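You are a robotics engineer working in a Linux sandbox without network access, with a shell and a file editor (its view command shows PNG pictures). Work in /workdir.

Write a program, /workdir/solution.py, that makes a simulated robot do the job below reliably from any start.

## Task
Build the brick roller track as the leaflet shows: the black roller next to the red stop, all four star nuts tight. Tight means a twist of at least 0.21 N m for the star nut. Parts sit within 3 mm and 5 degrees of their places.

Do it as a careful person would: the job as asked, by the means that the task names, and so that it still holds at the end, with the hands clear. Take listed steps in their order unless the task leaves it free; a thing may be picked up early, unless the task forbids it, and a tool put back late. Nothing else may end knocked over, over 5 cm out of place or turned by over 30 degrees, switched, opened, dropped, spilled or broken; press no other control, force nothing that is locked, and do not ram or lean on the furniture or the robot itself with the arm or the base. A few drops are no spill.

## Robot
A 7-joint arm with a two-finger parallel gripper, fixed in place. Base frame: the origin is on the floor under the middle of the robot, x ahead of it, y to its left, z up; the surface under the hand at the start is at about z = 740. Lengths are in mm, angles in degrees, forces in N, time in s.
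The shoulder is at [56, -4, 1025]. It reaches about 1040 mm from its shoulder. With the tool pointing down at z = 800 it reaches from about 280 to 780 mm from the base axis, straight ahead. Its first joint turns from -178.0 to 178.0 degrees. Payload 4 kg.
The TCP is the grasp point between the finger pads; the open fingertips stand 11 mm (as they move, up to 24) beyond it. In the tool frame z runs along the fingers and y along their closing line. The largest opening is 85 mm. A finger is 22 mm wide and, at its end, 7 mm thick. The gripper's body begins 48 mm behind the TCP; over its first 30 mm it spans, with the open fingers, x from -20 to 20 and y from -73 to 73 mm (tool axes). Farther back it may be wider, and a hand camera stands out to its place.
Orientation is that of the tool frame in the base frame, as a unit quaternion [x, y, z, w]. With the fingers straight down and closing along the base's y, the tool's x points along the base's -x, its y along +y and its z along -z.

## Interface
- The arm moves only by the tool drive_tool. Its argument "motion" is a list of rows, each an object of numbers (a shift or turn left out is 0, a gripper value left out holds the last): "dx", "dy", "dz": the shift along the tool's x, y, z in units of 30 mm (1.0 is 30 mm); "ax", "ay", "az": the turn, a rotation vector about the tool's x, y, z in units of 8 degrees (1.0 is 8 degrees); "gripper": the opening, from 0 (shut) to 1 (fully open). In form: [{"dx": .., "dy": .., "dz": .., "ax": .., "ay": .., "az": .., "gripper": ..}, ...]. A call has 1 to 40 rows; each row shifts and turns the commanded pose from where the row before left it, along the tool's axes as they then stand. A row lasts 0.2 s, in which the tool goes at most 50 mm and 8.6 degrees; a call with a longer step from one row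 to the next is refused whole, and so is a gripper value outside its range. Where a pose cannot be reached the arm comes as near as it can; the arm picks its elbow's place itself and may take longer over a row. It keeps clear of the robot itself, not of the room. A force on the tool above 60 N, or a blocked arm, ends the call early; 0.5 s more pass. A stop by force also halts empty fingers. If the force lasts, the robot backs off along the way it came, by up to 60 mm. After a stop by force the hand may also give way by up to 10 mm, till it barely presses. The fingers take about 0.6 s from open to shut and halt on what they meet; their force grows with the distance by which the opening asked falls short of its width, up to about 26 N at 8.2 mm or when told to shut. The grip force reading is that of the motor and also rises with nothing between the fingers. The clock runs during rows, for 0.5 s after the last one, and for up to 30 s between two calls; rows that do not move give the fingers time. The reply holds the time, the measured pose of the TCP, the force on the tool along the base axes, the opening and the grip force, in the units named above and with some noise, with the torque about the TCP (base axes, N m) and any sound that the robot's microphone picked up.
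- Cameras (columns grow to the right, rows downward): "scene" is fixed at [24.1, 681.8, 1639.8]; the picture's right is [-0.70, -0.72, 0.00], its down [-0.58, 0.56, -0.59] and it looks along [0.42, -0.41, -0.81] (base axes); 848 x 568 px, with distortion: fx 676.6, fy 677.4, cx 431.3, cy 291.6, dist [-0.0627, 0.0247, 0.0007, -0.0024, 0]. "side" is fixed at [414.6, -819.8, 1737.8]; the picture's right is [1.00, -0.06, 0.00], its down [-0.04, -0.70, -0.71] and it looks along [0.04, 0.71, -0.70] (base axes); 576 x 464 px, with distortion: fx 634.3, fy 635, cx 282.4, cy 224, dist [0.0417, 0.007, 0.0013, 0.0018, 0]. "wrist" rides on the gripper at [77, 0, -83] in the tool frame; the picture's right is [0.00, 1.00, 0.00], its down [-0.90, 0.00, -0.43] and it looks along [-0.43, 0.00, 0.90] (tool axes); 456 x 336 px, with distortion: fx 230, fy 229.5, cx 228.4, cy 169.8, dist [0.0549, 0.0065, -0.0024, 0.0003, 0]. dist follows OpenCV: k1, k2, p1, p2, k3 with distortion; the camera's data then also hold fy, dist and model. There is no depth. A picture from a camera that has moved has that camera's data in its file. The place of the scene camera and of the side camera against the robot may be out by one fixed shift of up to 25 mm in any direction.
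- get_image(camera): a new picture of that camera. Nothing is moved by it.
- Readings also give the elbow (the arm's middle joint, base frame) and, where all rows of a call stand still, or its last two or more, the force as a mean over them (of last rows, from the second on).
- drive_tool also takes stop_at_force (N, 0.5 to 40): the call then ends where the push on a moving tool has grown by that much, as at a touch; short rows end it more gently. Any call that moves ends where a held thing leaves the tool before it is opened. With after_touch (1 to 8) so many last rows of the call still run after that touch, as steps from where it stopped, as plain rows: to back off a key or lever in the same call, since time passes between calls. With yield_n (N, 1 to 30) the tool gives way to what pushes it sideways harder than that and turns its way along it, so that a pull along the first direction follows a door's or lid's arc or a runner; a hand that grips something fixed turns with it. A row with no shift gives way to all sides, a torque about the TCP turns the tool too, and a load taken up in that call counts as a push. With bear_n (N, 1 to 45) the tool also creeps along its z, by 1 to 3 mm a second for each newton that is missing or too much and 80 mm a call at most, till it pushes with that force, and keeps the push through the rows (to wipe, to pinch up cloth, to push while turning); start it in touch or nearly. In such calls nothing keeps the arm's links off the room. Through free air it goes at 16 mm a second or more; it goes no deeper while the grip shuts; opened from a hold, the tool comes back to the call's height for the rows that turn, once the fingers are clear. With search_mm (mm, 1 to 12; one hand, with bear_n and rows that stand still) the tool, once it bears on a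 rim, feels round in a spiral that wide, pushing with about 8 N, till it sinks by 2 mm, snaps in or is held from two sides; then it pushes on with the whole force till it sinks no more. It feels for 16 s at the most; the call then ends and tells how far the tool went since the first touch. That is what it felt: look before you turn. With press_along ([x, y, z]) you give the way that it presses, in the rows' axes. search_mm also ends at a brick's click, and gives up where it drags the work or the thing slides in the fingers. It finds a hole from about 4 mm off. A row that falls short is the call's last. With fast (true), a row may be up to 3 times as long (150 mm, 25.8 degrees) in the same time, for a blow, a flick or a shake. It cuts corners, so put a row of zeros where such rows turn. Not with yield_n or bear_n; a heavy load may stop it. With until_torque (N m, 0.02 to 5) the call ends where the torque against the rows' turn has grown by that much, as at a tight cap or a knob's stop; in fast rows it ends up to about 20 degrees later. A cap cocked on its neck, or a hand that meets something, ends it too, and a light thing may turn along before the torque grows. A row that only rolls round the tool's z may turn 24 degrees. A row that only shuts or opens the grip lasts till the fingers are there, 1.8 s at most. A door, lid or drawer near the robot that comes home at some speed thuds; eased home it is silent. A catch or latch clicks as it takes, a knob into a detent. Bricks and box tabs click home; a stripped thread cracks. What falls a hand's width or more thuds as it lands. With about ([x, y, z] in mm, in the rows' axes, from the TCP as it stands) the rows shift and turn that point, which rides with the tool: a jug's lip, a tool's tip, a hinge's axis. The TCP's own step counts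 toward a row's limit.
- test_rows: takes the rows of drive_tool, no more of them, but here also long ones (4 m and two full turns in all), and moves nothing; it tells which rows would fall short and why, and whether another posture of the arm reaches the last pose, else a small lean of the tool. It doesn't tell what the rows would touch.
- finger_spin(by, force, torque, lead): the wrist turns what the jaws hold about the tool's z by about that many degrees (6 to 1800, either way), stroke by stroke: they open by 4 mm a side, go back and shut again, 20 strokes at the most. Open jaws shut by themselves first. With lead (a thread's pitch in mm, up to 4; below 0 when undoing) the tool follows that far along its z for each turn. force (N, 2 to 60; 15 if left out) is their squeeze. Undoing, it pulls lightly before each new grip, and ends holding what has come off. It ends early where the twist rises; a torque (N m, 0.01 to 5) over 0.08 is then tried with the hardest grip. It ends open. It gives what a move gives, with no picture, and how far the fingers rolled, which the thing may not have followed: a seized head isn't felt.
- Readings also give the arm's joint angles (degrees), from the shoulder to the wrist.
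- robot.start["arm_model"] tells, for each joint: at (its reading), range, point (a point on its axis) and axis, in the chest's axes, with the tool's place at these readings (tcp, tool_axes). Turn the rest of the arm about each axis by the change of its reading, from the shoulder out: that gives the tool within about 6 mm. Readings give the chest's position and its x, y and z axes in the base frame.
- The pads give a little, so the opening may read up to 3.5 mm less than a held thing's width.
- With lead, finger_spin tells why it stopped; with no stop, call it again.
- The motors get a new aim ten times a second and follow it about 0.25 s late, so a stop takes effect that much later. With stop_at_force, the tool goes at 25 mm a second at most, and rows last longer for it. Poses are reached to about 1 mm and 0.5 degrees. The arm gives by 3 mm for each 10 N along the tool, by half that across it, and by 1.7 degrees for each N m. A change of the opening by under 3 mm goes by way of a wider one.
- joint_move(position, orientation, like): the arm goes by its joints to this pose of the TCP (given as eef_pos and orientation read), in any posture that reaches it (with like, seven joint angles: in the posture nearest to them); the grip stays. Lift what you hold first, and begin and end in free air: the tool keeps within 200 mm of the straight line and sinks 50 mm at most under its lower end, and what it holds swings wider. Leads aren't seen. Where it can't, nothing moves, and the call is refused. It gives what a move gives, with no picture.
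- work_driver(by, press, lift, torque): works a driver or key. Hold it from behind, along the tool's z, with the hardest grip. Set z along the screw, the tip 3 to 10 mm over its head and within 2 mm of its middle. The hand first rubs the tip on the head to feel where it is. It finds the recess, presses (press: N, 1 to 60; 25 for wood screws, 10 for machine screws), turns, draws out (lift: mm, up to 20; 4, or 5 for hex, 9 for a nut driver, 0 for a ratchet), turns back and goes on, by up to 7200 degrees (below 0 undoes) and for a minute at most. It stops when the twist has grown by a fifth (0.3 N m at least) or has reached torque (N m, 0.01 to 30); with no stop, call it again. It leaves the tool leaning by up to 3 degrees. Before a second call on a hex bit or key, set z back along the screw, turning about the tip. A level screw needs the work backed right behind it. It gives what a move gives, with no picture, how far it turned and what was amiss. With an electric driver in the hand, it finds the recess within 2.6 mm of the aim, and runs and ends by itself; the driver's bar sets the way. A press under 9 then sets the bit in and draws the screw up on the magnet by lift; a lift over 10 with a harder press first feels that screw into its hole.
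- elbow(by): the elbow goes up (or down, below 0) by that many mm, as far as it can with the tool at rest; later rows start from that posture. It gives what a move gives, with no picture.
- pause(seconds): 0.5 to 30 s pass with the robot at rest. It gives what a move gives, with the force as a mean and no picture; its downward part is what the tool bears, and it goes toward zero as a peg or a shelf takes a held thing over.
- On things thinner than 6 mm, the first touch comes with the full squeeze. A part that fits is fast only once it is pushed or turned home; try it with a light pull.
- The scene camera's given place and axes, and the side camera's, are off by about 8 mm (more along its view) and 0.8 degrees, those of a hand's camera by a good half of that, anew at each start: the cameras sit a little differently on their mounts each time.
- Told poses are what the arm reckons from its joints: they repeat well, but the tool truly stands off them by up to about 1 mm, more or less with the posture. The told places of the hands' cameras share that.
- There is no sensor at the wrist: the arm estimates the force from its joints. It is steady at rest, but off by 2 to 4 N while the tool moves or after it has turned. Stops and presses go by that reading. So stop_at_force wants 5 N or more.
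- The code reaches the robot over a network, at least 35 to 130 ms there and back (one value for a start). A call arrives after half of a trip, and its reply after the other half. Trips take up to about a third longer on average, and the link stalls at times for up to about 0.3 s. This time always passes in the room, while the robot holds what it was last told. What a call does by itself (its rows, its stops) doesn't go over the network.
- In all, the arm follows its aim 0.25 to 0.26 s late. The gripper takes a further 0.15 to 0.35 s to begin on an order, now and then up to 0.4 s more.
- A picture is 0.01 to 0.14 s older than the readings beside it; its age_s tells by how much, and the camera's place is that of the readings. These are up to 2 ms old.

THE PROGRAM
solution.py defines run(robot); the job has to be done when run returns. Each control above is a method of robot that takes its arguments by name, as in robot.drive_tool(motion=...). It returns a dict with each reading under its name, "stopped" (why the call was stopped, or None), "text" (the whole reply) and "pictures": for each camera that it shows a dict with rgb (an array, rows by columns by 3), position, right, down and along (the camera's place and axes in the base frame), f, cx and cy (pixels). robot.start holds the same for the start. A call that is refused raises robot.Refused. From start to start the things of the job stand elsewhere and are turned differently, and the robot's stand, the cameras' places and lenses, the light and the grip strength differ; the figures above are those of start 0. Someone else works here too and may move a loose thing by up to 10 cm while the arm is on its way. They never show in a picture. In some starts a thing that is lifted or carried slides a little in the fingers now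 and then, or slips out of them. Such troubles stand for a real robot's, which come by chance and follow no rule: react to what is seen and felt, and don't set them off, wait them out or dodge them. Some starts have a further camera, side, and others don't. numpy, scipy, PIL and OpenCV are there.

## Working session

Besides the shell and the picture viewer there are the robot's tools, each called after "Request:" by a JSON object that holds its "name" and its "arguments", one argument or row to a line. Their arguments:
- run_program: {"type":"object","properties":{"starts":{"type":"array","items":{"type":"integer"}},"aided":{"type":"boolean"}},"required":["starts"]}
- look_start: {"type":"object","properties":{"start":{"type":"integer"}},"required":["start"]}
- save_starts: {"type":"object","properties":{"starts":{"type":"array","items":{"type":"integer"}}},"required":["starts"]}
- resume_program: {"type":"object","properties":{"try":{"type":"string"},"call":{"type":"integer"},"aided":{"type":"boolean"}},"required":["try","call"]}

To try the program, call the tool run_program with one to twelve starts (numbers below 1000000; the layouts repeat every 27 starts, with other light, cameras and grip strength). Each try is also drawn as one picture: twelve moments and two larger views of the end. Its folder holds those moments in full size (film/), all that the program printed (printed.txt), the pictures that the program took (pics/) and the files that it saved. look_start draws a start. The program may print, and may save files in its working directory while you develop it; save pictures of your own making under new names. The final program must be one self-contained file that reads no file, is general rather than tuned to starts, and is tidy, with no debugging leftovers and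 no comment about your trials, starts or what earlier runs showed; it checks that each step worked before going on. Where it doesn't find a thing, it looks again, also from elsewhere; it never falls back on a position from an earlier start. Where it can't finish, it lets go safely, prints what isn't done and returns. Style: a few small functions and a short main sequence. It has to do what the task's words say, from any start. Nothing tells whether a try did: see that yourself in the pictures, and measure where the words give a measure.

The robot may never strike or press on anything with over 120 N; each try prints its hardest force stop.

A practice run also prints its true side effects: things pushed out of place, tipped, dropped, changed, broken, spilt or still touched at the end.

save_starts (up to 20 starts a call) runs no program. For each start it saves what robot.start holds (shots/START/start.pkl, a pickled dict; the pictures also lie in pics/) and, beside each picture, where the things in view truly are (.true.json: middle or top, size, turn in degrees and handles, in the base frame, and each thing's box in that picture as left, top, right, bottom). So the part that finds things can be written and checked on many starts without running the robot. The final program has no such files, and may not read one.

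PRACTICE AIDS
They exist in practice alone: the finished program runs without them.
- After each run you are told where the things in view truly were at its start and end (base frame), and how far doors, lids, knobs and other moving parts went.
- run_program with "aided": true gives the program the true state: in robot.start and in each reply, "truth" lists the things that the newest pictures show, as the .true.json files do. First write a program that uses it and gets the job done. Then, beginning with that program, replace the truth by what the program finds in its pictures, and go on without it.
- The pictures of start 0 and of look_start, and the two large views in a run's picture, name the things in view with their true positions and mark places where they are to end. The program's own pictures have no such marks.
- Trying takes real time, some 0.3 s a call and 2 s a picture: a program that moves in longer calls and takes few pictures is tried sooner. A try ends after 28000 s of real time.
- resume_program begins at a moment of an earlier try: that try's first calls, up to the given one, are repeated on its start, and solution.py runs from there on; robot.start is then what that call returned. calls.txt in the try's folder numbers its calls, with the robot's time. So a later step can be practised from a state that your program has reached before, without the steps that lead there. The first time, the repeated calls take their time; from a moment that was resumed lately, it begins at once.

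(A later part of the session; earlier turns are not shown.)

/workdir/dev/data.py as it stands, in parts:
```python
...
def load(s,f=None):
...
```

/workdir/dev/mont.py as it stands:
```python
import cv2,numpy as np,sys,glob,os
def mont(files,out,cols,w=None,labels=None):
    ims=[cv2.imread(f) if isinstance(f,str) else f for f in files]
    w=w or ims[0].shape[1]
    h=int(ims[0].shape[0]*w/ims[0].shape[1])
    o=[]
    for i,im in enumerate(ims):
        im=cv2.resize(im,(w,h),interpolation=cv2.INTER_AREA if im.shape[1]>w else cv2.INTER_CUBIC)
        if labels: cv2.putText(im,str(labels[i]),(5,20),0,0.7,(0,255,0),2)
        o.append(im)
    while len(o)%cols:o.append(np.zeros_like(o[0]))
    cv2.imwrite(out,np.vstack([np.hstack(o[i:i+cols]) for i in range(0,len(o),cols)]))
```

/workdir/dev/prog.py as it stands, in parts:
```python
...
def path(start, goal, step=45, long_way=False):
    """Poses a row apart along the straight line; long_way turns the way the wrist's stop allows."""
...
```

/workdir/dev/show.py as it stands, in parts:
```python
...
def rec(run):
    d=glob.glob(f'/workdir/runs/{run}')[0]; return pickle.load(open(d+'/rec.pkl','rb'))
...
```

```bash
cd /workdir; cat src/p5_work.py src/p6_nuts.py src/p7_main.py
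```

```text
# ------------------------------------------------------------------ looking round

LOOK = 70  # height of the close look over a grasp
SURVEY = [(420, 10, angle) for angle in (-25, 3, 31, 59)] + [(600, 38, angle) for angle in (62, 44, 20, -2, -24)]


def survey(arm, aside=0):
    """Pictures of the whole table from above all that stands on it."""
    views = []
    arm.rise(max(0, 1080 - arm.pose[2, 3]), opening=OPEN)
    for radius, tilt, angle in SURVEY:
        pose = hand_at((*(SHOULDER[:2] + polar(radius, angle + aside)), 1080), angle + aside - 180, tilt)
        arm.follow(path(arm.aim, pose, long_way=True), rest=2)
        views.append(arm.look())
    return views


def nearest(views, thing, count=4):
    """The views that show the thing best."""
    points = corners(thing.solids[0])[None]
    return sorted(views, key=lambda v: -sample(v.clear, v.pixels(points)).mean() / apart(v.pose, thing.pose))[:count]


def open_table(bench):
    """Which cells of the map are on the table and not behind the leaflet."""
    points = np.dstack([GRID, np.full(GRID.shape[:2], TABLE)])
    leaflet = bench.room[1]
    behind = Solid(leaflet.pose @ frame((200, 0, 0)), leaflet.half + (200, 0, 100), 0)
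    return (distance(bench.top, points - 20 * UP) < 0) & (distance(behind, points) > 0)


def spot(views, bench, kind, known):
    """The best-fitting part of this kind in the views that is none of the known solids."""
    for score, thing in candidates(views, kind, open_table(bench)):
        if score < 0.4:
            return
        if clearance(known, thing.pose[None, :3, 3]) < 3:
            continue
        if kind is ROLLER:
            thing.pose = raised(thing.pose, 3)
        if (fit_nut if kind is NUT else fit)(nearest(views, thing), thing) > 0.5:
            known += thing.solids
            yield thing


def brightness(views, thing):
    points = apply(thing.pose, [[(x, y, 14) for x in range(-40, 41, 10)] for y in (-6, 0, 6)])
    seen = np.concatenate([sample(v.colour("light"), v.pixels(points))[sample(v.clear, v.pixels(points)) > 0.9]
                           for v in views])
    return np.mean(seen)


def take_stock(views, bench):
    """Finds the parts that are not yet in their places."""
    known = solids_of(bench.track)
    bench.loose = []
    for kind in KINDS:
        wanted = kind.count - sum(part.kind is kind for part in bench.seated)
        bench.loose += [thing for _, thing in zip(range(wanted), spot(views, bench, kind, known))]
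    rollers = [thing for thing in bench.loose if thing.kind is ROLLER]
    if rollers and not any(part.black for part in bench.seated):
        min(rollers, key=lambda roller: brightness(views, roller)).black = True


def missing(bench):
    return [kind for kind in KINDS if sum(thing.kind is kind for thing in bench.loose + bench.seated) < kind.count]


def find_parts(arm, bench, views):
    """Takes stock, with further pictures from elsewhere while parts are missing."""
    take_stock(views, bench)
    for aside in (11, -11):
        if missing(bench):
            views = views + survey(arm, aside)
            take_stock(views, bench)


def locate_bed(arm, bench, views=(), calibrate=False):
    """Measures the bed from several sides, and takes along what sits on it."""
    views = list(views)
    for at, yaw, tilt in (((30, -40, 200), 0, 30), ((60, -70, 170), 0, 40), ((0, -110, 220), -90, 25),
                          ((0, -80, 210), -90, 5), ((-30, -50, 200), -180, 30)):
        pose = bench.bed.pose @ hand_at(at, yaw, tilt)
        if in_reach(pose, 2):
            travel(arm, bench, pose, OPEN)
            views.append(arm.look())
    before = bench.bed.pose
    if fit(views, bench.bed, LEVEL, (8, 6, 4, 3, 2, 2, 2), bench.parts(bench.bed), calibrate=calibrate) < 0.6:
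        raise Trouble("the track bed was not found")
    shift(bench.seated, bench.bed.pose @ inv(before))


def explore(arm):
    """Finds the bed, corrects the camera's seat on it, and finds the room and the parts."""
    arm.rise(max(0, 1100 - arm.pose[2, 3]), opening=OPEN)
    arm.raise_elbow(hand_at((450, 0, 1080), -180, 10))
    views = survey(arm)
    arm.camera.learn_wood(views)
    _, bed = next(candidates(views, BED))
    if bed.pose[1, 0] > 0:
        bed.pose = bed.pose @ frame(turn=(0, 0, 180))
    fit(views, bed, reaches=(8, 6, 4))
    bench = Bench(bed, *find_room(views, bed))
    locate_bed(arm, bench, views, calibrate=True)
    bench.top, bench.room = find_room(views, bed)
    find_parts(arm, bench, views)
    rollers = [thing.pose[:3, 3] for thing in bench.loose if thing.kind is ROLLER]
    x, y, _ = np.mean(rollers, 0)
    bench.room += [box((x + side, y, TABLE + 10), (8, 260, 20)) for side in (60, -60)]
    bench.room.append(box((x, y, TABLE), (128, 260, 6)))
    return bench


# ------------------------------------------------------------------ taking and placing

def look_closely(arm, bench, thing, reaches):
    """Corrects where the thing lies from one picture; trouble if it is not about there."""
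    before = thing.pose
    agreement = fit([arm.look()], thing, reaches=reaches, others=bench.parts(thing))
    if agreement < 0.45 or apart(before, thing.pose) > 12:
        thing.pose = before
        raise Trouble(f"the {thing.kind.name} is not where it was seen")


def pick(arm, bench, thing, grasp):
    """Takes the thing into the hand."""
    hand, opening = hand_for(thing, grasp)
    travel(arm, bench, raised(hand, LOOK), opening)
    look_closely(arm, bench, thing, (10, 6, 4, 3, 2))
    arm.correct(raised(hand_for(thing, grasp)[0], 30))
    look_closely(arm, bench, thing, (6, 4, 3, 2))
    if not arm.correct(hand_for(thing, grasp)[0], 15, stop_at_force=12):
        raise Trouble(f"the fingers met something over the {thing.kind.name}")
    look_closely(arm, bench, thing, (4, 3, 2))
    arm.grip(0)
    if abs(arm.width - grasp.width + 1) > 3:
        raise Trouble(f"the {thing.kind.name} is not between the fingers")
    arm.load, arm.hold = thing, inv(grasp.hand)
    if not grasp.swing:
        arm.hold[[0, 2], 3] = (inv(arm.pose) @ thing.pose)[[0, 2], 3]
    arm.rise(40, 15, rest=2)
    see_hold(arm)


def see_hold(arm):
    """Looks whether the load has sunk or swung between the pads, and returns the picture."""
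    view, thing = arm.look(), arm.load
    thing.pose = before = arm.pose @ arm.hold
    pads = frame(apply(arm.pose, (0, 0, fingertip(arm.width) - 10)), (0, 0, heading(arm.pose)))
    if thing.kind is not ROLLER and fit([view], thing, (0.1, 0.5, 2, 0, 2, 0.3), (10, 6, 4, 2, 2), pivot=pads) > 0.4:
        x, _, z, _, swing, _ = twist(inv(pads) @ thing.pose @ inv(before) @ pads)
        if abs(z) + abs(np.radians(swing)) * thing.kind.size[0] / 2 > 2:
            arm.hold = inv(arm.pose) @ pads @ frame((x, 0, z), (0, swing, 0)) @ inv(pads) @ before
    thing.pose = arm.pose @ arm.hold
    return view


def load_offsets(arm, goal):
    """How far the two ends of the load are from where they would be at the goal."""
    ends = np.array([(1, 0, 0), (-1, 0, 0)]) * max(0, arm.load.kind.size[0] / 2 - 15)
    return apply(arm.pose @ arm.hold, ends) - apply(goal, ends)


def entry_height(kind, seat):
    """How far over its seat a part is just clear of the studs, pins or slots that take it."""
    if kind is STOP:
        return 20
    if kind is ROLLER:
        return 14
    return STUD_TOP - seat[2, 3] + kind.size[2] / 2


def line_up(arm, bench, seat, lift):
    """Brings the load over its seat."""
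    view, bed = see_hold(arm), Thing(BED, bench.bed.pose)
    fit([view], bed, (0.2, 0.2, 0, 0, 0, 0.05), (3, 2), bench.parts(bench.bed))
    goal = raised(bed.pose @ seat, lift)
    for _ in range(5):
        if norm(load_offsets(arm, goal) * (1, 1, 0.4), axis=1).max() < 0.7:
            break
        arm.correct(goal @ inv(arm.hold))


def enter(arm, bench, seat):
    """Lowers the load a little way onto its studs or pins or into its slots, till both ends have gone in."""
    entry = entry_height(arm.load.kind, seat)
    for _ in range(5):
        line_up(arm, bench, seat, entry + 4)
        above = arm.aim
        arm.rise(-4 - min(8, entry + 1), 4, rest=2, stop_at_force=12)
        see_hold(arm)
        if load_offsets(arm, bench.bed.pose @ seat)[:, 2].max() < entry - min(4, entry / 2):
            return
        arm.go(above, 4, rest=2)
    raise Trouble(f"the {arm.load.kind.name} does not go onto its seat")


def press_home(arm, bench, seat):
    """Lowers the load till it rests, and checks that this is on its seat."""
    goal = bench.bed.pose @ seat
    for _ in range(3):
        arm.rise(-load_offsets(arm, goal)[:, 2].mean() - 3, 15, rest=2, stop_at_force=15)
        if norm(load_offsets(arm, goal).mean(0)) < 3:
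            return
        arm.go(arm.pose, rest=2)
        see_hold(arm)
    raise Trouble(f"the {arm.load.kind.name} does not go down")


def draw_bed_forward(arm, bench):
    """Slides the bed by the plate in the hand away from the leaflet, as far as the rack and the parts allow."""
    around = bench.room[2:] + solids_of(thing for thing in bench.loose if thing is not arm.load)
    points = skin(bench.bed.solids[:1], 5)
    way = next((d for d in range(30) if clearance(around, points - (d + 1, 0, 0)) < 4), 30)
    start = arm.pose[:3, 3]
    for _ in range(3):
        left = way - (start - arm.pose[:3, 3])[0]
        if left > 1.5 and norm(arm.reading["wrist_force"]) < 30:
            arm.go(frame((-left, 0, 0)) @ arm.aim, 4, rest=2)
    shift(bench.track, frame((arm.pose[:3, 3] - start) * (1, 1, 0)))


def let_go(arm, lift):
    arm.go(arm.pose)
    arm.grip(arm.width + 8)
    arm.load = None
    arm.rise(lift, rest=2)


def set_down(arm, bench, place):
    """Puts the load on the table."""
    thing = arm.load
    travel(arm, bench, raised(place, 25) @ inv(arm.hold))
    see_hold(arm)
    arm.correct(raised(place, 8) @ inv(arm.hold), 15)
    arm.rise(-10, 4, rest=2, stop_at_force=10)
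    thing.pose = frame(load_offsets(arm, place).mean(0) * (1, 1, 0)) @ place
    let_go(arm, 60)


def fetch(arm, bench, kind, black, seat):
    """Takes up a part so that it can go onto the seat, and returns the seat as it will sit on it."""
    things = sorted((t for t in bench.loose if t.kind is kind and t.black == black),
                    key=lambda t: apart(t.pose, frame(SHOULDER)))
    if not things:
        raise Trouble(f"no {kind.name} was found")
    for _ in range(4):
        for thing in things:
            found = plan(bench, thing, upright_grasps(thing), alike(kind, bench.bed.pose @ seat),
                         entry_height(kind, seat) + 10)
            if found:
                pick(arm, bench, thing, found[0])
                return inv(bench.bed.pose) @ found[1]
        grasp, place = better_place(bench, things[0])
        pick(arm, bench, things[0], grasp)
        set_down(arm, bench, place)
    raise Trouble(f"the {kind.name} cannot be brought to its seat")


def mount(arm, bench, kind, seat, black=False):
    """Puts a part of this kind onto the seat, which is a pose in the bed's frame."""
    seat = fetch(arm, bench, kind, black, seat)
    thing, lift = arm.load, entry_height(kind, seat) + 10
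    travel(arm, bench, raised(bench.bed.pose @ seat, lift) @ inv(arm.hold))
    enter(arm, bench, seat)
    press_home(arm, bench, seat)
    if not bench.seated:
        draw_bed_forward(arm, bench)
    thing.pose = bench.bed.pose @ seat
    bench.loose.remove(thing)
    bench.seated.append(thing)
    let_go(arm, max(lift, 60))

# ------------------------------------------------------------------ the star nuts

PITCH = 1.25
STROKE = 90  # a lobe and a half, so that a picture tells whether the nut turned along
NUT_SEAT = 97.5
THREAD = 7  # how far over its seat a nut rests on the thread's start


def stroke_poses(bench, nut, at):
    """The hand's poses from the start to the end of a stroke round a nut that stands there."""
    others = bench.obstacles(nut)
    for tilt, aside in product(range(10, 51, 5), (0, 15, -15)):
        hand = grasps(nut, UP, [tilt])[0].hand
        first = bearing(at) + aside + STROKE / 2 - np.degrees(np.arctan2(hand[1, 0], hand[0, 0]))
        poses = [frame(at, (0, 0, first - angle)) @ hand for angle in np.linspace(0, STROKE, 13)]
        if all(hand_fits(pose, NUT.size[1] + PLAY, others, 40, 2) for pose in poses[::3]):
            return poses
    raise Trouble("the hand cannot turn a nut on its stud")


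def stroke(arm, poses, height):
    """Turns the nut on from this height over its seat, with the hardest grip, and swings back open."""
    heights = np.maximum(height - np.linspace(0, PITCH * STROKE / 360, len(poses)), 0)
    turn = [raised(pose, h) for pose, h in zip(poses, heights)]
    arm.aim = arm.pose
    arm.follow([turn[0], 0, *turn[1:]])
    if abs(arm.width - NUT.size[1]) > 4:
        raise Trouble("the star nut is not between the fingers")
    arm.follow([NUT.size[1] + PLAY, *turn[-2::-1]])
    return heights[-1]


def see_nut(arm, bench, nut, poses):
    """Measures the nut from above these poses of the hand."""
    views = []
    for pose in poses:
        travel(arm, bench, raised(pose, 40), NUT.size[1] + PLAY)
        views.append(arm.look())
    if fit_nut(views, nut, (3, 3, 4, 0, 0, 10)) < 0.3:
        raise Trouble("the star nut is not on its stud")


def tighten(arm, bench, stud):
    """Turns the nut on this stud till the fingers slip round it, and checks that it is down on the rail."""
    seat = bench.bed.pose @ frame((*stud, NUT_SEAT))
    nut = min((part for part in bench.seated if part.kind is NUT), key=lambda part: apart(part.pose, seat))
    see_nut(arm, bench, nut, stroke_poses(bench, nut, seat[:3, 3])[::-12])
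    height, turn = np.clip(nut.pose[2, 3] - seat[2, 3], 0, THREAD), np.nan
    nut.pose[2, 3] = seat[2, 3]
    poses = stroke_poses(bench, nut, nut.pose[:3, 3])
    if not arm.correct(raised(poses[0], height), 15, stop_at_force=12):
        raise Trouble("the fingers met something over the star nut")
    for _ in range(45):
        height = stroke(arm, poses, height)
        if height < PITCH / 2 and fit_nut([arm.look()], nut, (1, 1, 0, 0, 0, 10)) > 0.25:
            before, turn = turn, twist(nut.pose)[5]
            if abs((turn - before + 30) % 60 - 30) < 10:
                break
    else:
        raise Trouble("the star nut does not come tight")
    see_nut(arm, bench, nut, poses[::12])
    if nut.pose[2, 3] - seat[2, 3] > 3:
        raise Trouble("the star nut sticks before it is down")

# ------------------------------------------------------------------ the job

def steps():
    """The leaflet's steps, each as its name, its function and what that takes."""
    sides = (("front", -62), ("rear", 62))
    yield from ((f"{name} side plate", mount, PLATE, frame((0, y, 24))) for name, y in sides[:1])
    yield "finding the moved bed", locate_bed
    yield from ((f"{name} side plate", mount, PLATE, frame((0, y, 24))) for name, y in sides[1:])
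    yield "end stop", mount, STOP, frame((PIN_LINE, 0, 39), (0, 0, 90))
    for number, x in enumerate(SLOTS, 1):
        yield f"roller {number}", mount, ROLLER, frame((x, 0, 34), (0, 0, 90)), number == 1
    yield from ((f"{name} keeper bar", mount, KEEPER, frame((0, y, 49))) for name, y in sides)
    yield from ((f"spacer {number}", mount, SPACER, frame((*stud, 64))) for number, stud in enumerate(STUDS, 1))
    yield from ((f"{name} guide rail", mount, RAIL, frame((0, y, 81))) for name, y in sides)
    for number, stud in enumerate(STUDS, 1):
        yield f"star nut {number}", mount, NUT, frame((*stud, NUT_SEAT + THREAD))
        yield f"tightening star nut {number}", tighten, stud
        yield "finding the moved bed", locate_bed


def free_hand(arm, bench):
    """Puts down what the hand holds and lifts the hand off the work."""
    if arm.load and arm.width > 5:
        thing, others = arm.load, bench.obstacles(arm.load)
        arm.rise(30, 10, rest=2, stop_at_force=20)
        up = max(np.vstack([np.eye(3), -np.eye(3)]), key=lambda axis: axis @ (arm.pose @ arm.hold)[2, :3])
        for place in free_places(bench, thing, [up]):
            if hand_fits(place @ inv(arm.hold), arm.width + 8, others, 30, 1):
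                return set_down(arm, bench, place)
    let_go(arm, 60)


def persist(arm, bench, step, *arguments):
    """Does the step; after trouble it frees the hand, looks at everything anew and tries again."""
    for attempt in range(6):
        try:
            if attempt:
                free_hand(arm, bench)
                look_again(arm, bench)
            return step(arm, bench, *arguments)
        except Trouble as trouble:
            print("trouble:", trouble)
    raise Trouble("too many tries")


def look_again(arm, bench):
    views = survey(arm)
    locate_bed(arm, bench, views)
    find_parts(arm, bench, views)


def run(robot):
    arm, todo = Arm(robot), list(steps())
    try:
        bench = explore(arm)
        while todo:
            persist(arm, bench, *todo[0][1:])
            todo.pop(0)
        arm.rise(100)
    except Trouble as trouble:
        print(f"Stopped ({trouble}). Not done:", ", ".join(step[0] for step in todo))
```

```bash
cd /workdir; cat dev/harness.py dev/wrapper.py; for f in dev/*.sh; do echo "== $f"; cat $f; done; cat dev/show.py; ls; ls runs 2>/dev/null | tail -20; nproc
```

```text
import sys,pickle,traceback,time,functools
import numpy as np, cv2
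import prog
from prog import *
np.set_printoptions(precision=2,suppress=True,linewidth=250)
LOG=open('log.txt','w'); REC=[]; S={}
def log(*a): print(*a,file=LOG,flush=True)
def things(r):
    t=r.get('truth'); return (t['things'] if isinstance(t,dict) else t) if t else []
def yaw(p): return np.degrees(np.arctan2(p[1,0],p[0,0]))
class Spy:
    def __init__(s,robot): s.r=robot; s.start=robot.start; s.Refused=robot.Refused; s.n=0; s.last=robot.start; s.npic=0
    def __getattr__(s,name):
        f=getattr(s.r,name)
        def g(**kw):
            s.n+=1
            try: r=f(**kw)
            except s.Refused as e: log('  #%d %s REFUSED %s'%(s.n,name,e)); raise
            if name=='get_image':
                s.npic+=1; S['truth']=things(r)
                REC.append(dict(n=s.n,pic=r['pictures'][kw['camera']],width=s.last['width'],hand=tool_pose(s.last),truth=S['truth'],step=S.get('step')))
            elif 'eef_pos' in r:
                s.last=r
                log('  #%d %s t%.0f %s F%s T%s w%.1f j%s %s %s'%(s.n,len(kw.get('motion',[])) or name,r['time'],r['eef_pos'],r['wrist_force'],r['ft_torque'],r['width'],np.round(r['joint angles']).astype(int).tolist(),{k:v for k,v in kw.items() if k not in('motion','position','orientation','like')} or '',(r['stopped'] or '')[:160]))
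            return r
        return g
def wrap(name,before=None,after=None):
    if not hasattr(prog,name): return
    f=getattr(prog,name)
    @functools.wraps(f)
    def g(*a,**k):
        t=time.process_time(); ctx=before(*a,**k) if before else None
        try: r=f(*a,**k)
        except Trouble as e:
            log('TROUBLE in',name,e); raise
        if after: after(r,ctx,time.process_time()-t,*a,**k)
        return r
    setattr(prog,name,g)
def fit_after(r,p0,dt,views,thing,*a,**k):
    if len(views)>1 and thing.kind is not BED or S.get('mute'): return
    ax=k.get('pivot',frame(p0[:3,3]))
    d=twist(inv(ax)@thing.pose@inv(p0)@ax)
    names={'side plate':'slotted side plate','roller':'steel roller'}
    tr=[t for t in S.get('truth',[]) if t['name'] in(names.get(thing.kind.name,thing.kind.name),'brake roller' if thing.kind is ROLLER else '')]
    e=min([thing.pose[:3,3]-t['centre']+(0,0,47*(thing.kind is BED)) for t in tr],key=norm,default=np.zeros(0))
    log('    fit',thing.kind.name.split()[-1],'hand' if 'pivot' in k else '','q%.2f'%r,'d',d.round(1),'at',thing.pose[:3,3].round(1),'%.1f'%yaw(thing.pose),'err',e.round(1))
    if REC: REC[-1].setdefault('fits',[]).append((thing.kind.name,thing.pose.copy(),p0,r))
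wrap('fit',lambda views,thing,*a,**k:thing.pose.copy(),fit_after)
def plan_after(r,c,dt,bench,thing,*a,**k):
    if r:
        h=thing.pose@r[0].hand; g=r[1]@r[0].hand
        log('  plan %.1fs'%dt,thing.kind.name,thing.pose[:3,3],'cost %.0f tilt %.0f/%.0f swing %d head %.0f/%.0f'%(r[0].cost,np.degrees(np.arcsin(h[2,0])),np.degrees(np.arcsin(g[2,0])),r[0].swing,heading(h),heading(g)),'hold',inv(r[0].hand)[:3,3])
    else: log('  plan %.1fs NONE'%dt,thing.kind.name,thing.pose[:3,3])
wrap('plan',None,plan_after)
def mount_before(arm,bench,step,*a,**k):
    S['k']=S.get('k',-1)+1; name=list(prog.steps())[S['k']][0]
    S['step']=name; S['bench']=bench; S['arm']=arm
    S.setdefault('states',{})[S['spy'].n]=pickle.dumps((arm.camera,bench.bed.pose,bench.top,bench.room,[(t.kind.name,t.pose,t.black) for t in bench.loose],[(t.kind.name,t.pose,t.black) for t in bench.seated]))
    S.setdefault('ks',{})[S['spy'].n]=S['k']
    log('STEP',S['spy'].n,name)
wrap('persist',mount_before)
def stock_after(r,c,dt,views,bench,*a,**k):
    log('STOCK %.1fs'%dt,[(t.kind.name[-4:],*t.pose[:3,3].round().astype(int).tolist(),round(yaw(t.pose)))+(('B',) if t.black else ()) for t in bench.loose])
wrap('take_stock',None,stock_after)
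def off_after(r,c,dt,arm,bench,seat,*a): log('    off',load_offsets(arm,bench.bed.pose@seat).round(1).tolist(),'defl',(arm.pose[:3,3]-arm.aim[:3,3]).round(1))
for n in('line_up','enter','press_home'): wrap(n,None,off_after)
for n in('pick','travel','look_closely','tighten','fetch','set_down','free_hand'): wrap(n)
def nut_before(*a): S['mute']=1
def nut_after(r,c,dt,views,nut,*a):
    S['mute']=0
    if nut.pose[2,3]>800: log('    nut q%.2f'%r,len(views),nut.pose[:3,3].round(1),'%.0f'%(yaw(nut.pose)%60))
wrap('fit_nut',nut_before,nut_after)
KN={k.name:k for k in KINDS+(BED,)}
def restore(arm,run,n):
    st=pickle.load(open(f'/workdir/runs/{run}/rec.pkl','rb'))['states'][n]
    arm.camera,bp,top,room,loose,seated=pickle.loads(st)
    S['arm']=arm
    b=Bench(Thing(BED,bp),top,room); b.loose=[Thing(KN[n],p,k) for n,p,k in loose]; b.seated=[Thing(KN[n],p,k) for n,p,k in seated]
    return b
def main(robot,f=None):
    spy=S['spy']=Spy(robot); t=time.process_time()
    try: (f or prog.run)(spy)
    except Exception:
        log(traceback.format_exc()); print(S.get('step'),traceback.format_exc()[-500:])
    finally:
        pickle.dump(dict(rec=REC,states=S.get('states'),ks=S.get('ks'),camera=S['arm'].camera if 'arm' in S else None),open('rec.pkl','wb'))
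        print('cpu %.0f'%(time.process_time()-t))
globals().update({k:v for k,v in vars(prog).items() if callable(v) and not k.startswith('_')})
import sys; sys.path.insert(0,'/workdir/dev')
import harness
def run(robot): harness.main(robot)
== dev/build.sh
cd /workdir; cat src/p*.py > dev/prog.py
== dev/lg.sh
# lg.sh RUN FROM TO : compact log between two call numbers
awk -v a=$2 -v b=${3:-99999} '/^  #/{n=substr($1,2)+0} n>=a&&n<=b' /workdir/runs/$1/log.txt | sed -e 's/ T\[[^]]*\]//' -e 's/j\[[^]]*\]//' -e 's/  */ /g' -e 's/\[ /[/g' -e 's/,//g' -e "s/{'stop_at_force': /SF/" -e 's/: the force on the tool.*//' | cut -c1-150
== dev/lj.sh
# lj.sh RUN FROM TO : compact log with joints
awk -v a=$2 -v b=${3:-99999} '/^  #/{n=substr($1,2)+0} n>=a&&n<=b' /workdir/runs/$1/log.txt | sed -e 's/ T\[[^]]*\]//' -e 's/  */ /g' -e 's/\[ /[/g' -e 's/,//g' -e "s/{'stop_at_force': /SF/" -e 's/: the force on the tool.*//' | cut -c1-150
== dev/sm.sh
# per-step summary of a run
grep -E "^STEP|plan|  off|TROUBLE|stopped" /workdir/runs/$1/log.txt | sed -e 's/ T\[[^]]*\]//' -e 's/j\[[^]]*\]//' -e 's/  */ /g' -e 's/,//g' -e 's/\[ /[/g' -e 's/: the force on the tool.*//' -e "s/{'stop_at_force': /SF/" -e 's/ hold .*//' -e 's/plan [0-9.]*s [a-z ]*//' | awk '/^STEP/{printf "\n%s",$0;next}{printf " |%s",$0}' | cut -c1-${2:-420}; echo
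== dev/tr.sh
# tr.sh RUN_startN : the troubles of a run with step and call number
awk '/^STEP/{s=$0} /^  #/{n=$1} /^TROUBLE/{t=$0; sub(/TROUBLE in [a-z_]* /,"",t); if(t!=l||n!=m)print s,n,substr($0,12,70); l=t;m=n}' /workdir/runs/$1/log.txt
"""show.py RUN n1 n2 ... : montage of the pictures of these calls with the fits drawn; prints truth"""
from data import *
from mont import mont
import sys,glob
KN={k.name:k for k in KINDS+(BED,)}
def rec(run):
    d=glob.glob(f'/workdir/runs/{run}')[0]; return pickle.load(open(d+'/rec.pkl','rb'))
def view(D,n):
    r=[r for r in D['rec'] if r['n']>=n][0]; return r,View(D['camera'],r['pic'],r['hand'],min(85,r['width']))
if __name__=='__main__':
    D=rec(sys.argv[1]); ims=[]; ns=[int(a) for a in sys.argv[2:] if a.isdigit()]
    for n in ns:
        r,v=view(D,n); ims.append(draw(v,[Thing(KN[f[0]],f[1]) for f in r.get('fits',[]) if 'raw' not in sys.argv]))
        if 'truth' in sys.argv:
            for t in r['truth']: print(n,t['name'],t['centre'],t['yaw'],t['tilt'],t['foot_top_z'])
    mont(ims,'/workdir/dev/a.png',2 if len(ims)<5 else 3,700 if len(ims)<5 else 520,ns)
data
dev
pics
runs
shots
solution.py
src
start0
020_start0
021_start0
022_start0
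023_start0
024_start0
025_start0
026_start0
027_start1
027_start10
027_start11
027_start12
027_start13
027_start15
027_start19
027_start2
027_start26
027_start3
027_start4
027_start8
028_start0
2
```

```bash
cd /workdir; grep -E "^  #" runs/027_start26/log.txt | sed -e 's/.*t\([0-9]*\) \(\[[^]]*\]\).*j\(\[[^]]*\]\).*/\1 \2 \3/' | awk 'NR%9==0' | tr -d ',' | paste - - | cut -c1-200; python3 - <<'E'
import pickle
s=pickle.load(open('/workdir/shots/0/start.pkl','rb'))
print(s.keys()); 
import json; print(json.dumps(s['arm_model'])[:1800])
E
```

```text
21 [491.4 416.3 1078.1] [26 18 -25 93 17 34 -13]	58 [645.6 -24.2 811.3] [2 45 8 87 -10 39 10]
74 [666.7 202.4 888.7] [35 59 36 46 -21 84 -100]	95 [628.2 139.6 914.4] [-26 53 -40 74 -10 60 94]
120 [759.5 193.9 891.6] [0 70 -30 24 3 84 80]	135 [763.2 195.1 790.3] [-1 76 -29 30 3 74 84]
152 [698.7 59.3 843.7] [8 48 5 72 -4 50 -2]	167 [553.9 252.6 779.2] [34 46 7 93 -1 33 -28]
181 [699.2 103.3 797.0] [27 58 16 66 11 54 -22]	196 [697.1 148.9 813.6] [17 52 6 69 -3 49 -12]
211 [552.9 148.7 776.0] [22 42 6 103 -1 26 -17]	226 [552.7 201.2 846.5] [29 37 8 96 -1 39 -22]
240 [696.3 252.2 795.3] [26 58 7 60 -2 53 -21]	256 [695.4 305.2 813.1] [30 60 7 52 -2 59 -26]
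272 [711.9 -238.1 768.3] [-43 58 -26 85 -3 12 45]	289 [637.6 191.1 881.4] [50 72 67 42 -27 95 -100]
307 [761.7 209.6 874.2] [-5 74 -41 28 4 79 83]	327 [713.2 -81.1 797.1] [4 72 38 34 -29 88 -135]
348 [640.9 63.6 825.9] [-10 58 -31 61 20 73 125]	366 [755.3 336.8 875.5] [31 69 11 21 -1 78 -38]
382 [601.0 434.5 767.9] [46 73 16 31 -5 79 -103]	406 [752.6 663.7 834.8] [49 79 4 27 33 24 -45]
424 [752.9 63.0 821.1] [16 55 29 105 45 -48 -42]	442 [636.7 191.2 873.8] [8 53 20 76 116 -76 -53]
457 [637.6 525.0 766.6] [66 69 24 61 32 32 -86]	474 [761.7 192.1 905.3] [-13 83 -89 28 42 84 76]
502 [640.1 62.7 868.3] [-23 66 -69 63 49 84 89]	528 [636.8 66.5 866.4] [-4 45 -27 80 33 57 -72]
560 [636.1 62.8 865.3] [-25 54 -55 80 42 60 18]	594 [636.7 66.3 864.5] [-4 45 -26 80 32 56 -70]
628 [636.4 63.6 862.7] [-25 54 -55 80 42 60 18]	662 [636.7 66.5 861.3] [-4 45 -26 80 32 56 -71]
696 [637.5 62.8 861.1] [-25 54 -55 80 43 60 18]	725 [648.2 230.2 944.3] [33 67 0 19 27 109 -117]
742 [756.1 336.9 868.4] [26 70 -18 22 27 77 -44]	762 [757.4 331.8 868.7] [11 71 -43 27 26 73 44]
796 [756.1 337.5 865.4] [30 68 -11 27 27 74 -57]	830 [756.8 331.3 865.0] [12 71 -41 27 25 73 44]
864 [755.7 337.6 863.6] [30 68 -9 27 25 73 -57]	900 [755.9 331.2 861.4] [12 71 -41 28 24 73 44]
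934 [658.1 170.2 945.6] [-22 61 -65 61 26 72 66]	955 [682.8 -172.8 809.0] [-7 65 16 42 -7 80 -129]
978 [632.6 333.4 900.9] [11 56 -41 55 28 70 32]	1011 [634.3 331.4 867.0] [10 58 -41 58 30 66 31]
1046 [632.2 335.4 865.1] [28 53 -12 58 19 64 -58]	1083 [635.2 331.6 863.9] [11 59 -41 57 29 66 32]
1118 [632.6 335.4 861.9] [28 53 -12 58 20 64 -58]	1152 [634.3 332.5 860.9] [11 59 -42 57 31 67 31]
1184 [657.7 170.3 944.0] [-22 60 -64 62 24 70 67]	1208 [774.8 430.4 809.1] [22 75 -26 27 17 57 21]
1229 [761.2 65.4 899.9] [0 58 -7 40 -1 75 48]	1263 [760.9 64.1 865.3] [-1 59 -8 44 0 70 48]
1297 [759.8 68.6 865.4] [14 59 18 44 -9 71 -43]	1331 [760.5 64.7 863.8] [-1 60 -10 44 1 70 47]
1366 [760.9 67.8 862.6] [14 59 18 45 -8 70 -43]	1399 [760.9 64.2 860.9] [-1 60 -9 44 1 70 47]
1431 [760.8 63.1 900.8] [-1 58 -8 40 0 75 47]	
dict_keys(['stopped', 'text', 'time', 'eef_pos', 'orientation', 'wrist_force', 'ft_torque', 'width', 'grasp_force', 'joint angles', 'elbow', 'chest position', 'chest axes', 'pictures', 'arm_model'])
{"at": [-47.82, 47.85, -98.09, 91.6, 47.48, 94.87, 131.14], "range": [[-175.0, 175.0], [-126.0, 126.0], [-175.0, 175.0], [2.0, 145.0], [-175.0, 175.0], [-117.0, 117.0], [-175.0, 175.0]], "point": [[60.0, 0.0, -128.4], [56.0, -3.6, 0.0], [156.0, -123.5, 141.2], [257.3, -236.5, 287.1], [390.5, -77.7, 309.6], [459.8, 1.9, 318.6], [459.8, 2.0, 151.2]], "axis": [[0.0, 0.0, 1.0], [0.741, 0.6715, 0.0], [-0.4978, 0.5493, -0.6711], [-0.5505, 0.3978, 0.734], [-0.656, -0.7499, -0.0856], [-0.7526, 0.6584, -0.0005], [-0.0008, -0.0002, 1.0]], "slides": [false, false, false, false, false, false, false], "tcp": [460.0, 2.1, 9.1], "tool_axes": [[-1.0, 0.0007, -0.0008], [0.0007, 1.0, 0.0002], [0.0008, 0.0002, -1.0]]}
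```

```bash
cd /workdir; ls runs/027_start26 | head; head -c 1500 runs/027_start26/calls.txt; echo; cat runs/028_start0/printed.txt | head -40 | cut -c1-600; cat solution.py | head -50
```

```text
calls.txt
film
film.png
log.txt
pics
printed.txt
rec.pkl
solution.py
1 0.8 s drive_tool
2 8.2 s joint_move
3 8.9 s drive_tool
4 10.7 s drive_tool
5 10.8 s get_image
6 12.8 s drive_tool
7 12.9 s get_image
8 14.9 s drive_tool
9 14.9 s get_image
10 16.9 s drive_tool
11 17.0 s get_image
12 19.0 s drive_tool
13 19.1 s get_image
14 21.0 s drive_tool
15 21.1 s get_image
16 23.3 s drive_tool
17 23.4 s get_image
18 25.6 s drive_tool
19 25.7 s get_image
20 27.9 s drive_tool
21 28.0 s get_image
22 35.0 s drive_tool
23 35.1 s get_image
24 36.5 s drive_tool
25 36.6 s get_image
26 40.4 s drive_tool
27 40.5 s get_image
28 42.1 s drive_tool
29 42.2 s get_image
30 57.0 s drive_tool
31 57.1 s get_image
32 58.3 s drive_tool
33 58.4 s get_image
34 60.6 s drive_tool
35 60.7 s get_image
36 61.9 s drive_tool
37 63.5 s drive_tool
38 63.6 s get_image
39 67.6 s drive_tool
40 67.7 s get_image
41 68.9 s drive_tool
42 70.1 s drive_tool
43 71.2 s drive_tool
44 72.4 s drive_tool
45 73.6 s drive_tool
46 75.4 s drive_tool
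47 75.5 s get_image
48 80.1 s drive_tool
49 82.7 s drive_tool
50 84.3 s drive_tool
51 85.0 s drive_tool
52 86.2 s drive_tool
53 87.8 s drive_tool
54 93.8 s drive_tool
55 93.8 s get_image
56 95.2 s drive_tool
57 95.3 s get_image
58 99.1 s drive_tool
59 99.2 s get_image
60 100.8 s drive_tool
61 100.8 s get_image
62 104.9 s drive_tool
63 104.9 s get_image
64 109.0 s drive_tool
65 109.1 s get_image
66 110.3 s drive_tool
67 110.4 s get_image
68 112.7 s drive_tool
69 112.8 s get_image
70 114.2 s drive_tool
71 115.7 s drive_tool
72 115.8 s get_image
73 119.9 s driv
8.5 [-7.4, 4.1, -7.6, 97.0, 0.5, 69.0, 0.0]
0.5 {'stopped': None, 'every row is in reach': '', 'pictures': {}} every row is in reach
0.4 {'stopped': None, 'would fall short': 'row 8, 9, 10, 11 (row 8: joint 4 at its end (1 is at the shoulder); short by 21.0 mm and 0.0 degrees; no clear posture reaches the last pose from here)', 'pictures': {}} would fall short: row 8, 9, 10, 11 (row 8: joint 4 at its end (1 is at the shoulder); short by 21.0 mm and 0.0 degrees; no clear posture reaches the last pose from here)
0.3 {'stopped': None, 'every row is in reach': '', 'pictures': {}} every row is in reach
None [419.5, -0.3, 1330.4] ["joints allow a turn about the tool's z of", 'chest position', 'chest axes', 'pictures'] 
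[419.7, 0.0, 1330.3]
[418.8, 0.1, 1230.0]
2.1 [ 0.5 -0.1  0.4 -0.   0.1  0.2] [-1.9, 3.8, -1.9, 97.3, 0.1, 68.8, -0.2] 
3.7 [ 0.3 -0.1  0.4  0.1 -0.2  0.2] [47.7, 49.1, 9.1, 30.9, -14.2, 93.6, 45.9] 
None e=[float(a) for a in (outward, 15, 0, 90, 0, 70, heading(goal) + 180 - outward)])
        ^^^^^^^^^^^^^^^^^^^^^^^^^^^^^^^^^^^^^^^^^^^^^^^^^^^^^^^^^^^^^^^^^^^^^^^^^^^^^^^^^^^^
  File "/workdir/dev/harness.py", line 17, in g
    try: r=f(**kw)
           ~^^^^^^
           ~~~~~~~~~~~~^^
Refused: it found no way there; nothing moved

cpu 0
import sys,time; sys.path.insert(0,'/workdir/dev')
import harness
from harness import *
def rows(a,poses):
    return [dict(zip(("dx","dy","dz","ax","ay","az"),(twist(inv(p)@q)/(30,30,30,8,8,8)).tolist())) for p,q in zip([a,*poses],poses)]
def tail(r):
    t=r['text']; return t[t.index('1.0]]')+5:].strip() if '1.0]]' in t else t
def f(robot):
    arm=Arm(robot); arm.rise(60); arm.raise_elbow(hand_at((450,0,1080),-180,10)); print(arm.reading['time'],arm.reading['joint angles'])
    for g in (hand_at((600,0,1000),-180,10),hand_at((900,0,1080),-180,10),hand_at((450,0,1080),-180,10)@frame(turn=(0,0,179))):
        t=time.time(); r=robot.r.test_rows(motion=rows(arm.aim,path(arm.aim,g))); print('%.1f'%(time.time()-t),{k:v for k,v in r.items() if k!='text'},r['text'])
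    r=robot.drive_tool(motion=rows(arm.aim,path(arm.aim,hand_at((400,0,1500),-180,10))+path(hand_at((400,0,1500),-180,10),arm.aim))); print(r['stopped'],r['eef_pos'],list(r)[-4:],tail(r))
    arm.reading=r; arm.aim=arm.pose; r=robot.drive_tool(motion=[{'dx':0}]*3); print(r['eef_pos']); arm.reading=r; arm.aim=arm.pose
    arm.rise(-100); print(arm.reading['eef_pos'])
    for g in (hand_at((450,0,1080),-180,10),hand_at((500,500,1050),-90,10),hand_at((500,-200,1050),-340,45),hand_at((500,-190,1050),-340,45)):
        t=arm.reading['time']; arm.raise_elbow(g); print('%.1f'%(arm.reading['time']-t),twist(inv(g)@arm.pose).round(1),arm.reading['joint angles'],tail(arm.reading))
def run(robot): harness.main(robot,f)
```

```bash
cd /workdir/runs; for s in 1 2 3 4 8 10 11 12 13 15 19 26; do echo "== $s: $(awk '/^STEP/{print $2; exit}' 027_start$s/log.txt) calls; $(grep 'fit bed' 027_start$s/log.txt | sed -n 2p | sed -e 's/  */ /g' -e 's/d \[[^]]*\]//')"; grep -E 'fit (plate|rail|bar|stop) hand' 027_start$s/log.txt | sed -e 's/.* d \[ *//' -e 's/\].*//' | awk '{printf "%s ",$2}' | cut -c1-150; echo; done
```

```text
== 1: 29 calls;  fit bed q0.93  at [715.2 170.3 744. ] -90.8 err [0.2 1.3 0. ]
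0.8 0.6 0.6 0.8 0.7 0.6 1.2 1.2 1.2 0.8 0.5 0.2 0.8 0.7 0.9 0.7 0.5 0.4 0.7 0.8 0.9 

== 2: 31 calls;  fit bed q0.92  at [629.1 201.3 744. ] -90.0 err [1.1 1.3 0. ]
0.6 0.4 0.4 0.7 0.6 0.6 1. 1. 0.9 0.4 0.4 0.4 0.4 0.1 0. 

== 3: 31 calls;  fit bed q0.90  at [620.5 273.1 744. ] -90.8 err [0.5 1.1 0. ]
0.6 1. 0.9 0.8 0.9 0.9 0.8 0.9 0.9 0.9 0.8 0.8 0.8 0.8 0.6 0.7 0.8 0.8 0.8 0.9 1.3 1.2 1.1 0.7 0.4 0.4 0.8 -0.3 -0.2 -0.2 -0.2 -0.2 0.2 0.7 0.4 0.4 0.

== 4: 31 calls;  fit bed q0.91  at [622. 142.5 744. ] -88.9 err [-0. 0.5 0. ]
-0.3 -0.3 -0.3 -0.6 -0.4 -0.1 -0.2 -0.2 -0.3 -0.3 -0.3 -0.3 -0.2 -0.2 -0.3 -0.2 

== 8: 31 calls;  fit bed q0.92  at [570.4 177.8 744. ] -90.7 err [ 0.4 -1.2 0. ]
-0.1 -0.2 -0.2 0. 0.1 0.1 0.1 0.1 0.1 -0. 0. -0.1 0. 0. -0.7 

== 10: 31 calls;  fit bed q0.92  at [572. 286.4 744. ] -89.5 err [-0. 0.4 0. ]
0.6 0.9 0.9 0.8 0.9 0.9 1.1 1.1 1.1 0.7 0.5 0.3 0.6 0.9 0.6 

== 11: 31 calls;  fit bed q0.91  at [576.7 298.1 744. ] -90.5 err [-0.3 -0.9 0. ]
-0. 0.1 0.1 0.1 0.3 0.3 0.3 0.3 0.3 0.2 0.7 0.2 0.1 0. 0.1 -0.1 -0.1 0.2 0.1 0.1 0. 0.2 0.3 0.4 

== 12: 29 calls;  fit bed q0.90  at [673.6 274.3 744. ] -91.9 err [0.6 2.3 0. ]
-0.8 -1.1 -1.1 -1.1 -1.1 -1.1 -1.1 -1.1 -1.1 -1.1 -1.1 -1.1 -0.9 -0.7 -0.7 -0.7 -0.7 -0.7 -0.7 -0.7 -0.7 -0.7 -0.7 -1.1 -0.9 -0.7 -0.7 -0.7 -0.7 -0.7 

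== 13: 31 calls;  fit bed q0.91  at [677.6 201. 744. ] -89.9 err [-0.4 1. 0. ]
0.6 0.1 0.1 0.2 0.2 0.2 0.5 0.5 0.5 0.1 -0.1 -0. -0. 0. -0. 0.1 0.3 0.6 0.5 0.2 -0. -0. -0. -0. -0. -0. -0. -0.1 -0.1 -0.1 0.1 0.1 0.1 0.1 0.1 0. 0.1 

== 15: 31 calls;  fit bed q0.93  at [624.1 293.5 744. ] -88.5 err [-0.9 1.5 0. ]
0.7 0.6 0.6 0.7 0.7 0.7 1.2 1.1 1.1 0.6 0.5 0.8 -0.1 0.6 0.4 0.7 0.6 0.6 0.6 0.6 0.6 0.6 0.6 0.6 0.6 0.6 

== 19: 31 calls;  fit bed q0.93  at [669.7 199.6 744. ] -90.6 err [-0.3 0.6 0. ]
0.3 0.5 0.5 

== 26: 29 calls;  fit bed q0.92  at [728.4 200.6 744. ] -89.9 err [0.4 0.6 0. ]
0.1 0. 0.1 0.2 0.2 0.2 0.4 0.3 0.3 0.2 0.3 0.3 0.3 0.4 0.4 -0. -0. -0.1 0. 0.2 0.3 
```

```bash
cd /workdir; sh dev/lg.sh 027_start3 72 112
```

```text
 #72 5 t113 [547.3 523.2 821.1] F[-0.5 -0.6 -5.2] w16.1 
 fit plate hand q0.84 d [0. 0.8 0.1 0. 0.1 -0.3] at [549.6 522.5 799.6] -0.1 err [1.6 -2.5 -0.4]
 #74 17 t117 [664.7 275.6 893.7] F[-3.0 0.9 -2.4] w16.1 
 fit plate hand q0.71 d [0. 0.9 -0.3 0. 0.7 -0.2] at [663.7 273.1 871.8] -91.0 err [-0.3 -1.9 -0.2]
 fit bed q0.00 d [0. 0. 0. 0. 0. -0.] at [601.7 273.2 744. ] -90.8 err [-0.3 0.2 0. ]
 #76 3 t118 [664.0 274.1 888.7] F[-1.2 -0.4 -3.8] w16.1 
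 #77 3 t119 [663.6 274.6 887.9] F[-2.4 0.0 -5.5] w16.1 
 #78 3 t120 [663.9 275.1 889.3] F[-2.5 -0.1 -2.8] w16.1 
 off [[0.1 0.4 99.7] [0.4 0.4 99.1]] defl [0.2 0.4 0.4]
 #79 6 t122 [664.1 274.9 884.7] F[-2.9 -1.7 5.1] w16.1 SF12} 
 fit plate hand q0.71 d [0. 0.9 -0.3 0. 0.3 -0.2] at [663.3 272.5 862.5] -91.1 err [0.3 -1.5 -0.5]
 #81 6 t124 [663.4 275.1 888.9] F[-1.2 0.6 -4.8] w16.1 
 fit plate hand q0.73 d [0. 0.8 -0.6 0. 0.2 -0.2] at [662.6 272.8 866.4] -91.0 err [-0.4 -2.2 -1.6]
 fit bed q0.00 d [0. 0. 0. 0. 0. -0.] at [601.7 273.2 744. ] -90.8 err [-0.3 0.2 0. ]
 off [[-0.2 0.4 98.9] [-0.1 0.4 99.1]] defl [-0.3 0.4 -0. ]
 #83 6 t126 [664.2 274.8 884.4] F[0.4 0.0 4.5] w16.1 SF12} 
 fit plate hand q0.69 d [0. 0.9 -0.4 0. 0.5 -0.2] at [663.5 272.4 862.1] -91.1 err [0.5 -1.6 -0.9]
 #85 6 t128 [663.7 275.0 888.9] F[2.3 0.3 -5.7] w16.1 
 fit plate hand q0.73 d [0. 0.9 -0.7 0. 0.5 -0.2] at [662.9 272.7 866.3] -91.1 err [-0.1 -1.3 -1.7]
 fit bed q0.00 d [0. 0. 0. 0. 0. -0.] at [601.7 273.2 744. ] -90.8 err [-0.3 0.2 0. ]
 off [[-0.2 0.4 98.8] [0.4 0.4 99.2]] defl [0. 0.3 -0. ]
 #87 6 t130 [664.0 274.8 884.6] F[0.3 1.6 -1.3] w16.1 SF12} stopped in row 6
 fit plate hand q0.67 d [0. 0.9 -0.2 0. 0.7 -0.2] at [663.2 272.5 862.5] -91.0 err [-0.8 -1.5 -0.5]
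 #89 4 t131 [663.9 274.9 888.1] F[-1.7 0.0 -5.6] w16.1 
 fit plate hand q0.70 d [0. 0.8 -0.4 0. 0.1 -0.2] at [663.1 272.6 865.5] -91.1 err [0.1 -1.4 -0.5]
 fit bed q0.00 d [0. 0. 0. 0. 0. -0.] at [601.7 273.2 744. ] -90.8 err [-0.3 0.2 0. ]
 #91 3 t132 [663.5 274.2 889.8] F[-0.6 -0.2 -6.3] w16.1 
 #92 3 t133 [663.7 274.8 889.1] F[-1.8 0.5 -4.2] w16.1 
 #93 3 t135 [664.0 274.8 888.8] F[-2.0 0.4 -4.3] w16.1 
 off [[0.3 0.4 98.3] [0.5 0.4 99.0]] defl [0.3 0.3 -0.3]
 #94 6 t136 [663.9 274.4 884.5] F[0.1 1.0 6.3] w16.1 SF12} 
 fit plate hand q0.68 d [0. 0.8 -0.3 0. 0.2 -0.2] at [663. 272.1 862.1] -91.0 err [0. -1.9 -0.9]
 #96 6 t138 [663.6 274.3 889.0] F[1.6 0.8 -5.3] w16.1 
 fit plate hand q0.68 d [0. 0.8 -0.2 0. 0.2 -0.2] at [662.6 272.1 866.7] -91.0 err [-0.4 -1.9 -0.3]
 fit bed q0.00 d [0. 0. 0. 0. 0. -0.] at [601.7 273.2 744. ] -90.8 err [-0.3 0.2 0. ]
 off [[-0.4 -0.3 99.6] [-0.0 -0.3 98.1]] defl [-0.1 -0.2 -0.1]
 #98 6 t140 [663.9 274.3 884.7] F[-0.5 -0.7 -1.5] w16.1 SF12} stopped in row 5
 fit plate hand q0.70 d [0. 0.8 0.3 0. 0.1 -0.2] at [663. 272. 862.9] -91.0 err [0. -2. -0.1]
 #100 4 t141 [663.9 274.2 888.9] F[-0.3 -0.6 -4.4] w16.1 
TROUBLE in enter the side plate does not go onto its seat
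 #101 6 t144 [663.7 274.8 918.8] F[-0.6 0.2 -4.9] w16.1 SF20} 
 #102 17 t148 [579.6 -139.9 807.5] F[1.7 -0.1 -6.7] w16.1 
 fit plate hand q0.96 d [0. 0.6 0.5 0. 0.1 -0.2] at [581.7 -140.5 785.9] -0.1 err [-0.3 -1.5 -0.1]
 #104 4 t149 [579.5 -139.4 789.7] F[2.8 -1.3 -3.1] w16.1 
 #105 5 t151 [579.8 -139.7 781.9] F[0.0 0.3 -1.2] w16.1 SF10} 
 #106 1 t151 [578.8 -139.6 781.7] F[-0.5 -0.4 -4.3] w16.1 
 #107 1 t152 [579.4 -139.6 782.0] F[0.1 2.4 -0.6] w23.5 
 #108 4 t154 [579.7 -139.9 842.0] F[-1.0 0.5 -1.9] w23.5 
 #109 6 t156 [579.7 -139.6 1080.0] F[-0.5 1.4 -3.3] w85.1 
 #110 6 t157 [440.6 -176.8 1079.7] F[-1.7 -0.2 -0.9] w85.1 
 #112 7 t159 [479.5 23.2 1079.8] F[-0.7 0.8 -2.5] w85.1 
```

```bash
cd /workdir/dev; cat data.py | head -60; ls; python3 - <<'E'
import sys; sys.path.insert(0,'/workdir/dev')
from show import *
D=rec('027_start12'); r=D['rec'][12]
print(len(D['rec'])); print(r['truth'][:3]); print([ (t['name']) for t in r['truth']]); print({k:v for k,v in r['pic'].items() if k!='rgb'})
E
```

```text
from prog import *
import pickle,prog
np.set_printoptions(precision=2,suppress=True,linewidth=200)
def load(s,f=None):
    L=pickle.load(open(f or f'/workdir/data/survey{s}.pkl','rb'))
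    cam=Camera(dict(L[0]['read'],pictures={'wrist':L[0]['pic']}))
    V={}
    for l in L:
        if l.get('cam')=='wrist': V.setdefault(l['tag'],[]).append(View(cam,l['pic'],tool_pose(l['read']),l['read']['width']))
    cam.learn_wood(V['survey'])
    tr=[l for l in L if l.get('tag')=='scene']
    tr=tr[0]['truth'] if tr else None; tr=tr['things'] if isinstance(tr,dict) else tr
    return cam,V,tr
def draw(view,things,k=2,reach=None):
    im=cv2.resize(view.rgb[:,:,::-1],None,fx=k,fy=k,interpolation=cv2.INTER_CUBIC)
    def dot(u,c): cv2.circle(im,tuple(np.round(((u+.5)*k-.5)*8).astype(int).tolist()),5,c,-1,cv2.LINE_AA,3)
    for t in things:
      for g,c in edges_in_sight(view,t,solids_of(x for x in things if apart(x.pose,t.pose)>5)):
        if not g.size: continue
        e=find_edges(view,t.pose,g,c,reach or 2)
        for u,o in zip(view.pixels(e[:,:3]),e[:,6]): dot(u,(0,255,0) if abs(o)<1 else (0,0,255))
    return im
def yaw(p): return np.degrees(np.arctan2(p[1,0],p[0,0]))
NAMES={'slotted side plate':PLATE,'keeper bar':KEEPER,'guide rail':RAIL,'steel roller':ROLLER,'brake roller':ROLLER,'end stop':STOP,'spacer':SPACER,'track bed':BED}
__pycache__
a.png
arm0.py
b.png
ba1.npy
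ba1.py
build.sh
data.py
dry.py
geo.py
harness.py
lg.sh
lib0.py
lj.sh
m0.png
m1.png
m2.png
mont.py
o1.txt
o2.txt
prog.py
show.py
sm.sh
t1.py
t10.py
t11.py
t12.py
t13.py
t14.py
t15.py
t16.py
t17.py
t18.py
t19.py
t2.py
t20.py
t21.py
t22.py
t3.py
t4.py
t5.py
t6.py
t7.py
t8.py
t9.py
tr.sh
wrapper.py
294
[{'name': 'track bed', 'centre': [673.0, 272.0, 791.0], 'size': [330.0, 150.0, 103.0], 'yaw': -92.0, 'tilt': 0, 'foot_top_z': [740.0, 843.0]}, {'name': 'slotted side plate', 'centre': [586.0, 472.0, 760.0], 'size': [300.0, 16.0, 40.0], 'yaw': -1.0, 'tilt': 0, 'foot_top_z': [740.0, 780.0]}, {'name': 'keeper bar', 'centre': [567.0, 528.0, 745.0], 'size': [300.0, 16.0, 10.0], 'yaw': 6.0, 'tilt': 0, 'foot_top_z': [740.0, 750.0]}]
['track bed', 'slotted side plate', 'keeper bar', 'guide rail', 'slotted side plate', 'keeper bar', 'guide rail', 'steel roller', 'steel roller', 'steel roller', 'steel roller', 'brake roller', 'end stop', 'spacer', 'spacer', 'spacer']
{'position': array([ 657.1,  272.9, 1042.9]), 'right': array([-0.03, -1.  ,  0.  ]), 'down': array([-0.93,  0.03,  0.35]), 'along': array([-0.35,  0.01, -0.94]), 'f': 230.0, 'cx': 228.4, 'cy': 169.8, 'fy': 229.5, 'dist': array([ 0.05,  0.01, -0.  ,  0.  ,  0.  ]), 'model': 'radial', 'age_s': 0.017}
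```

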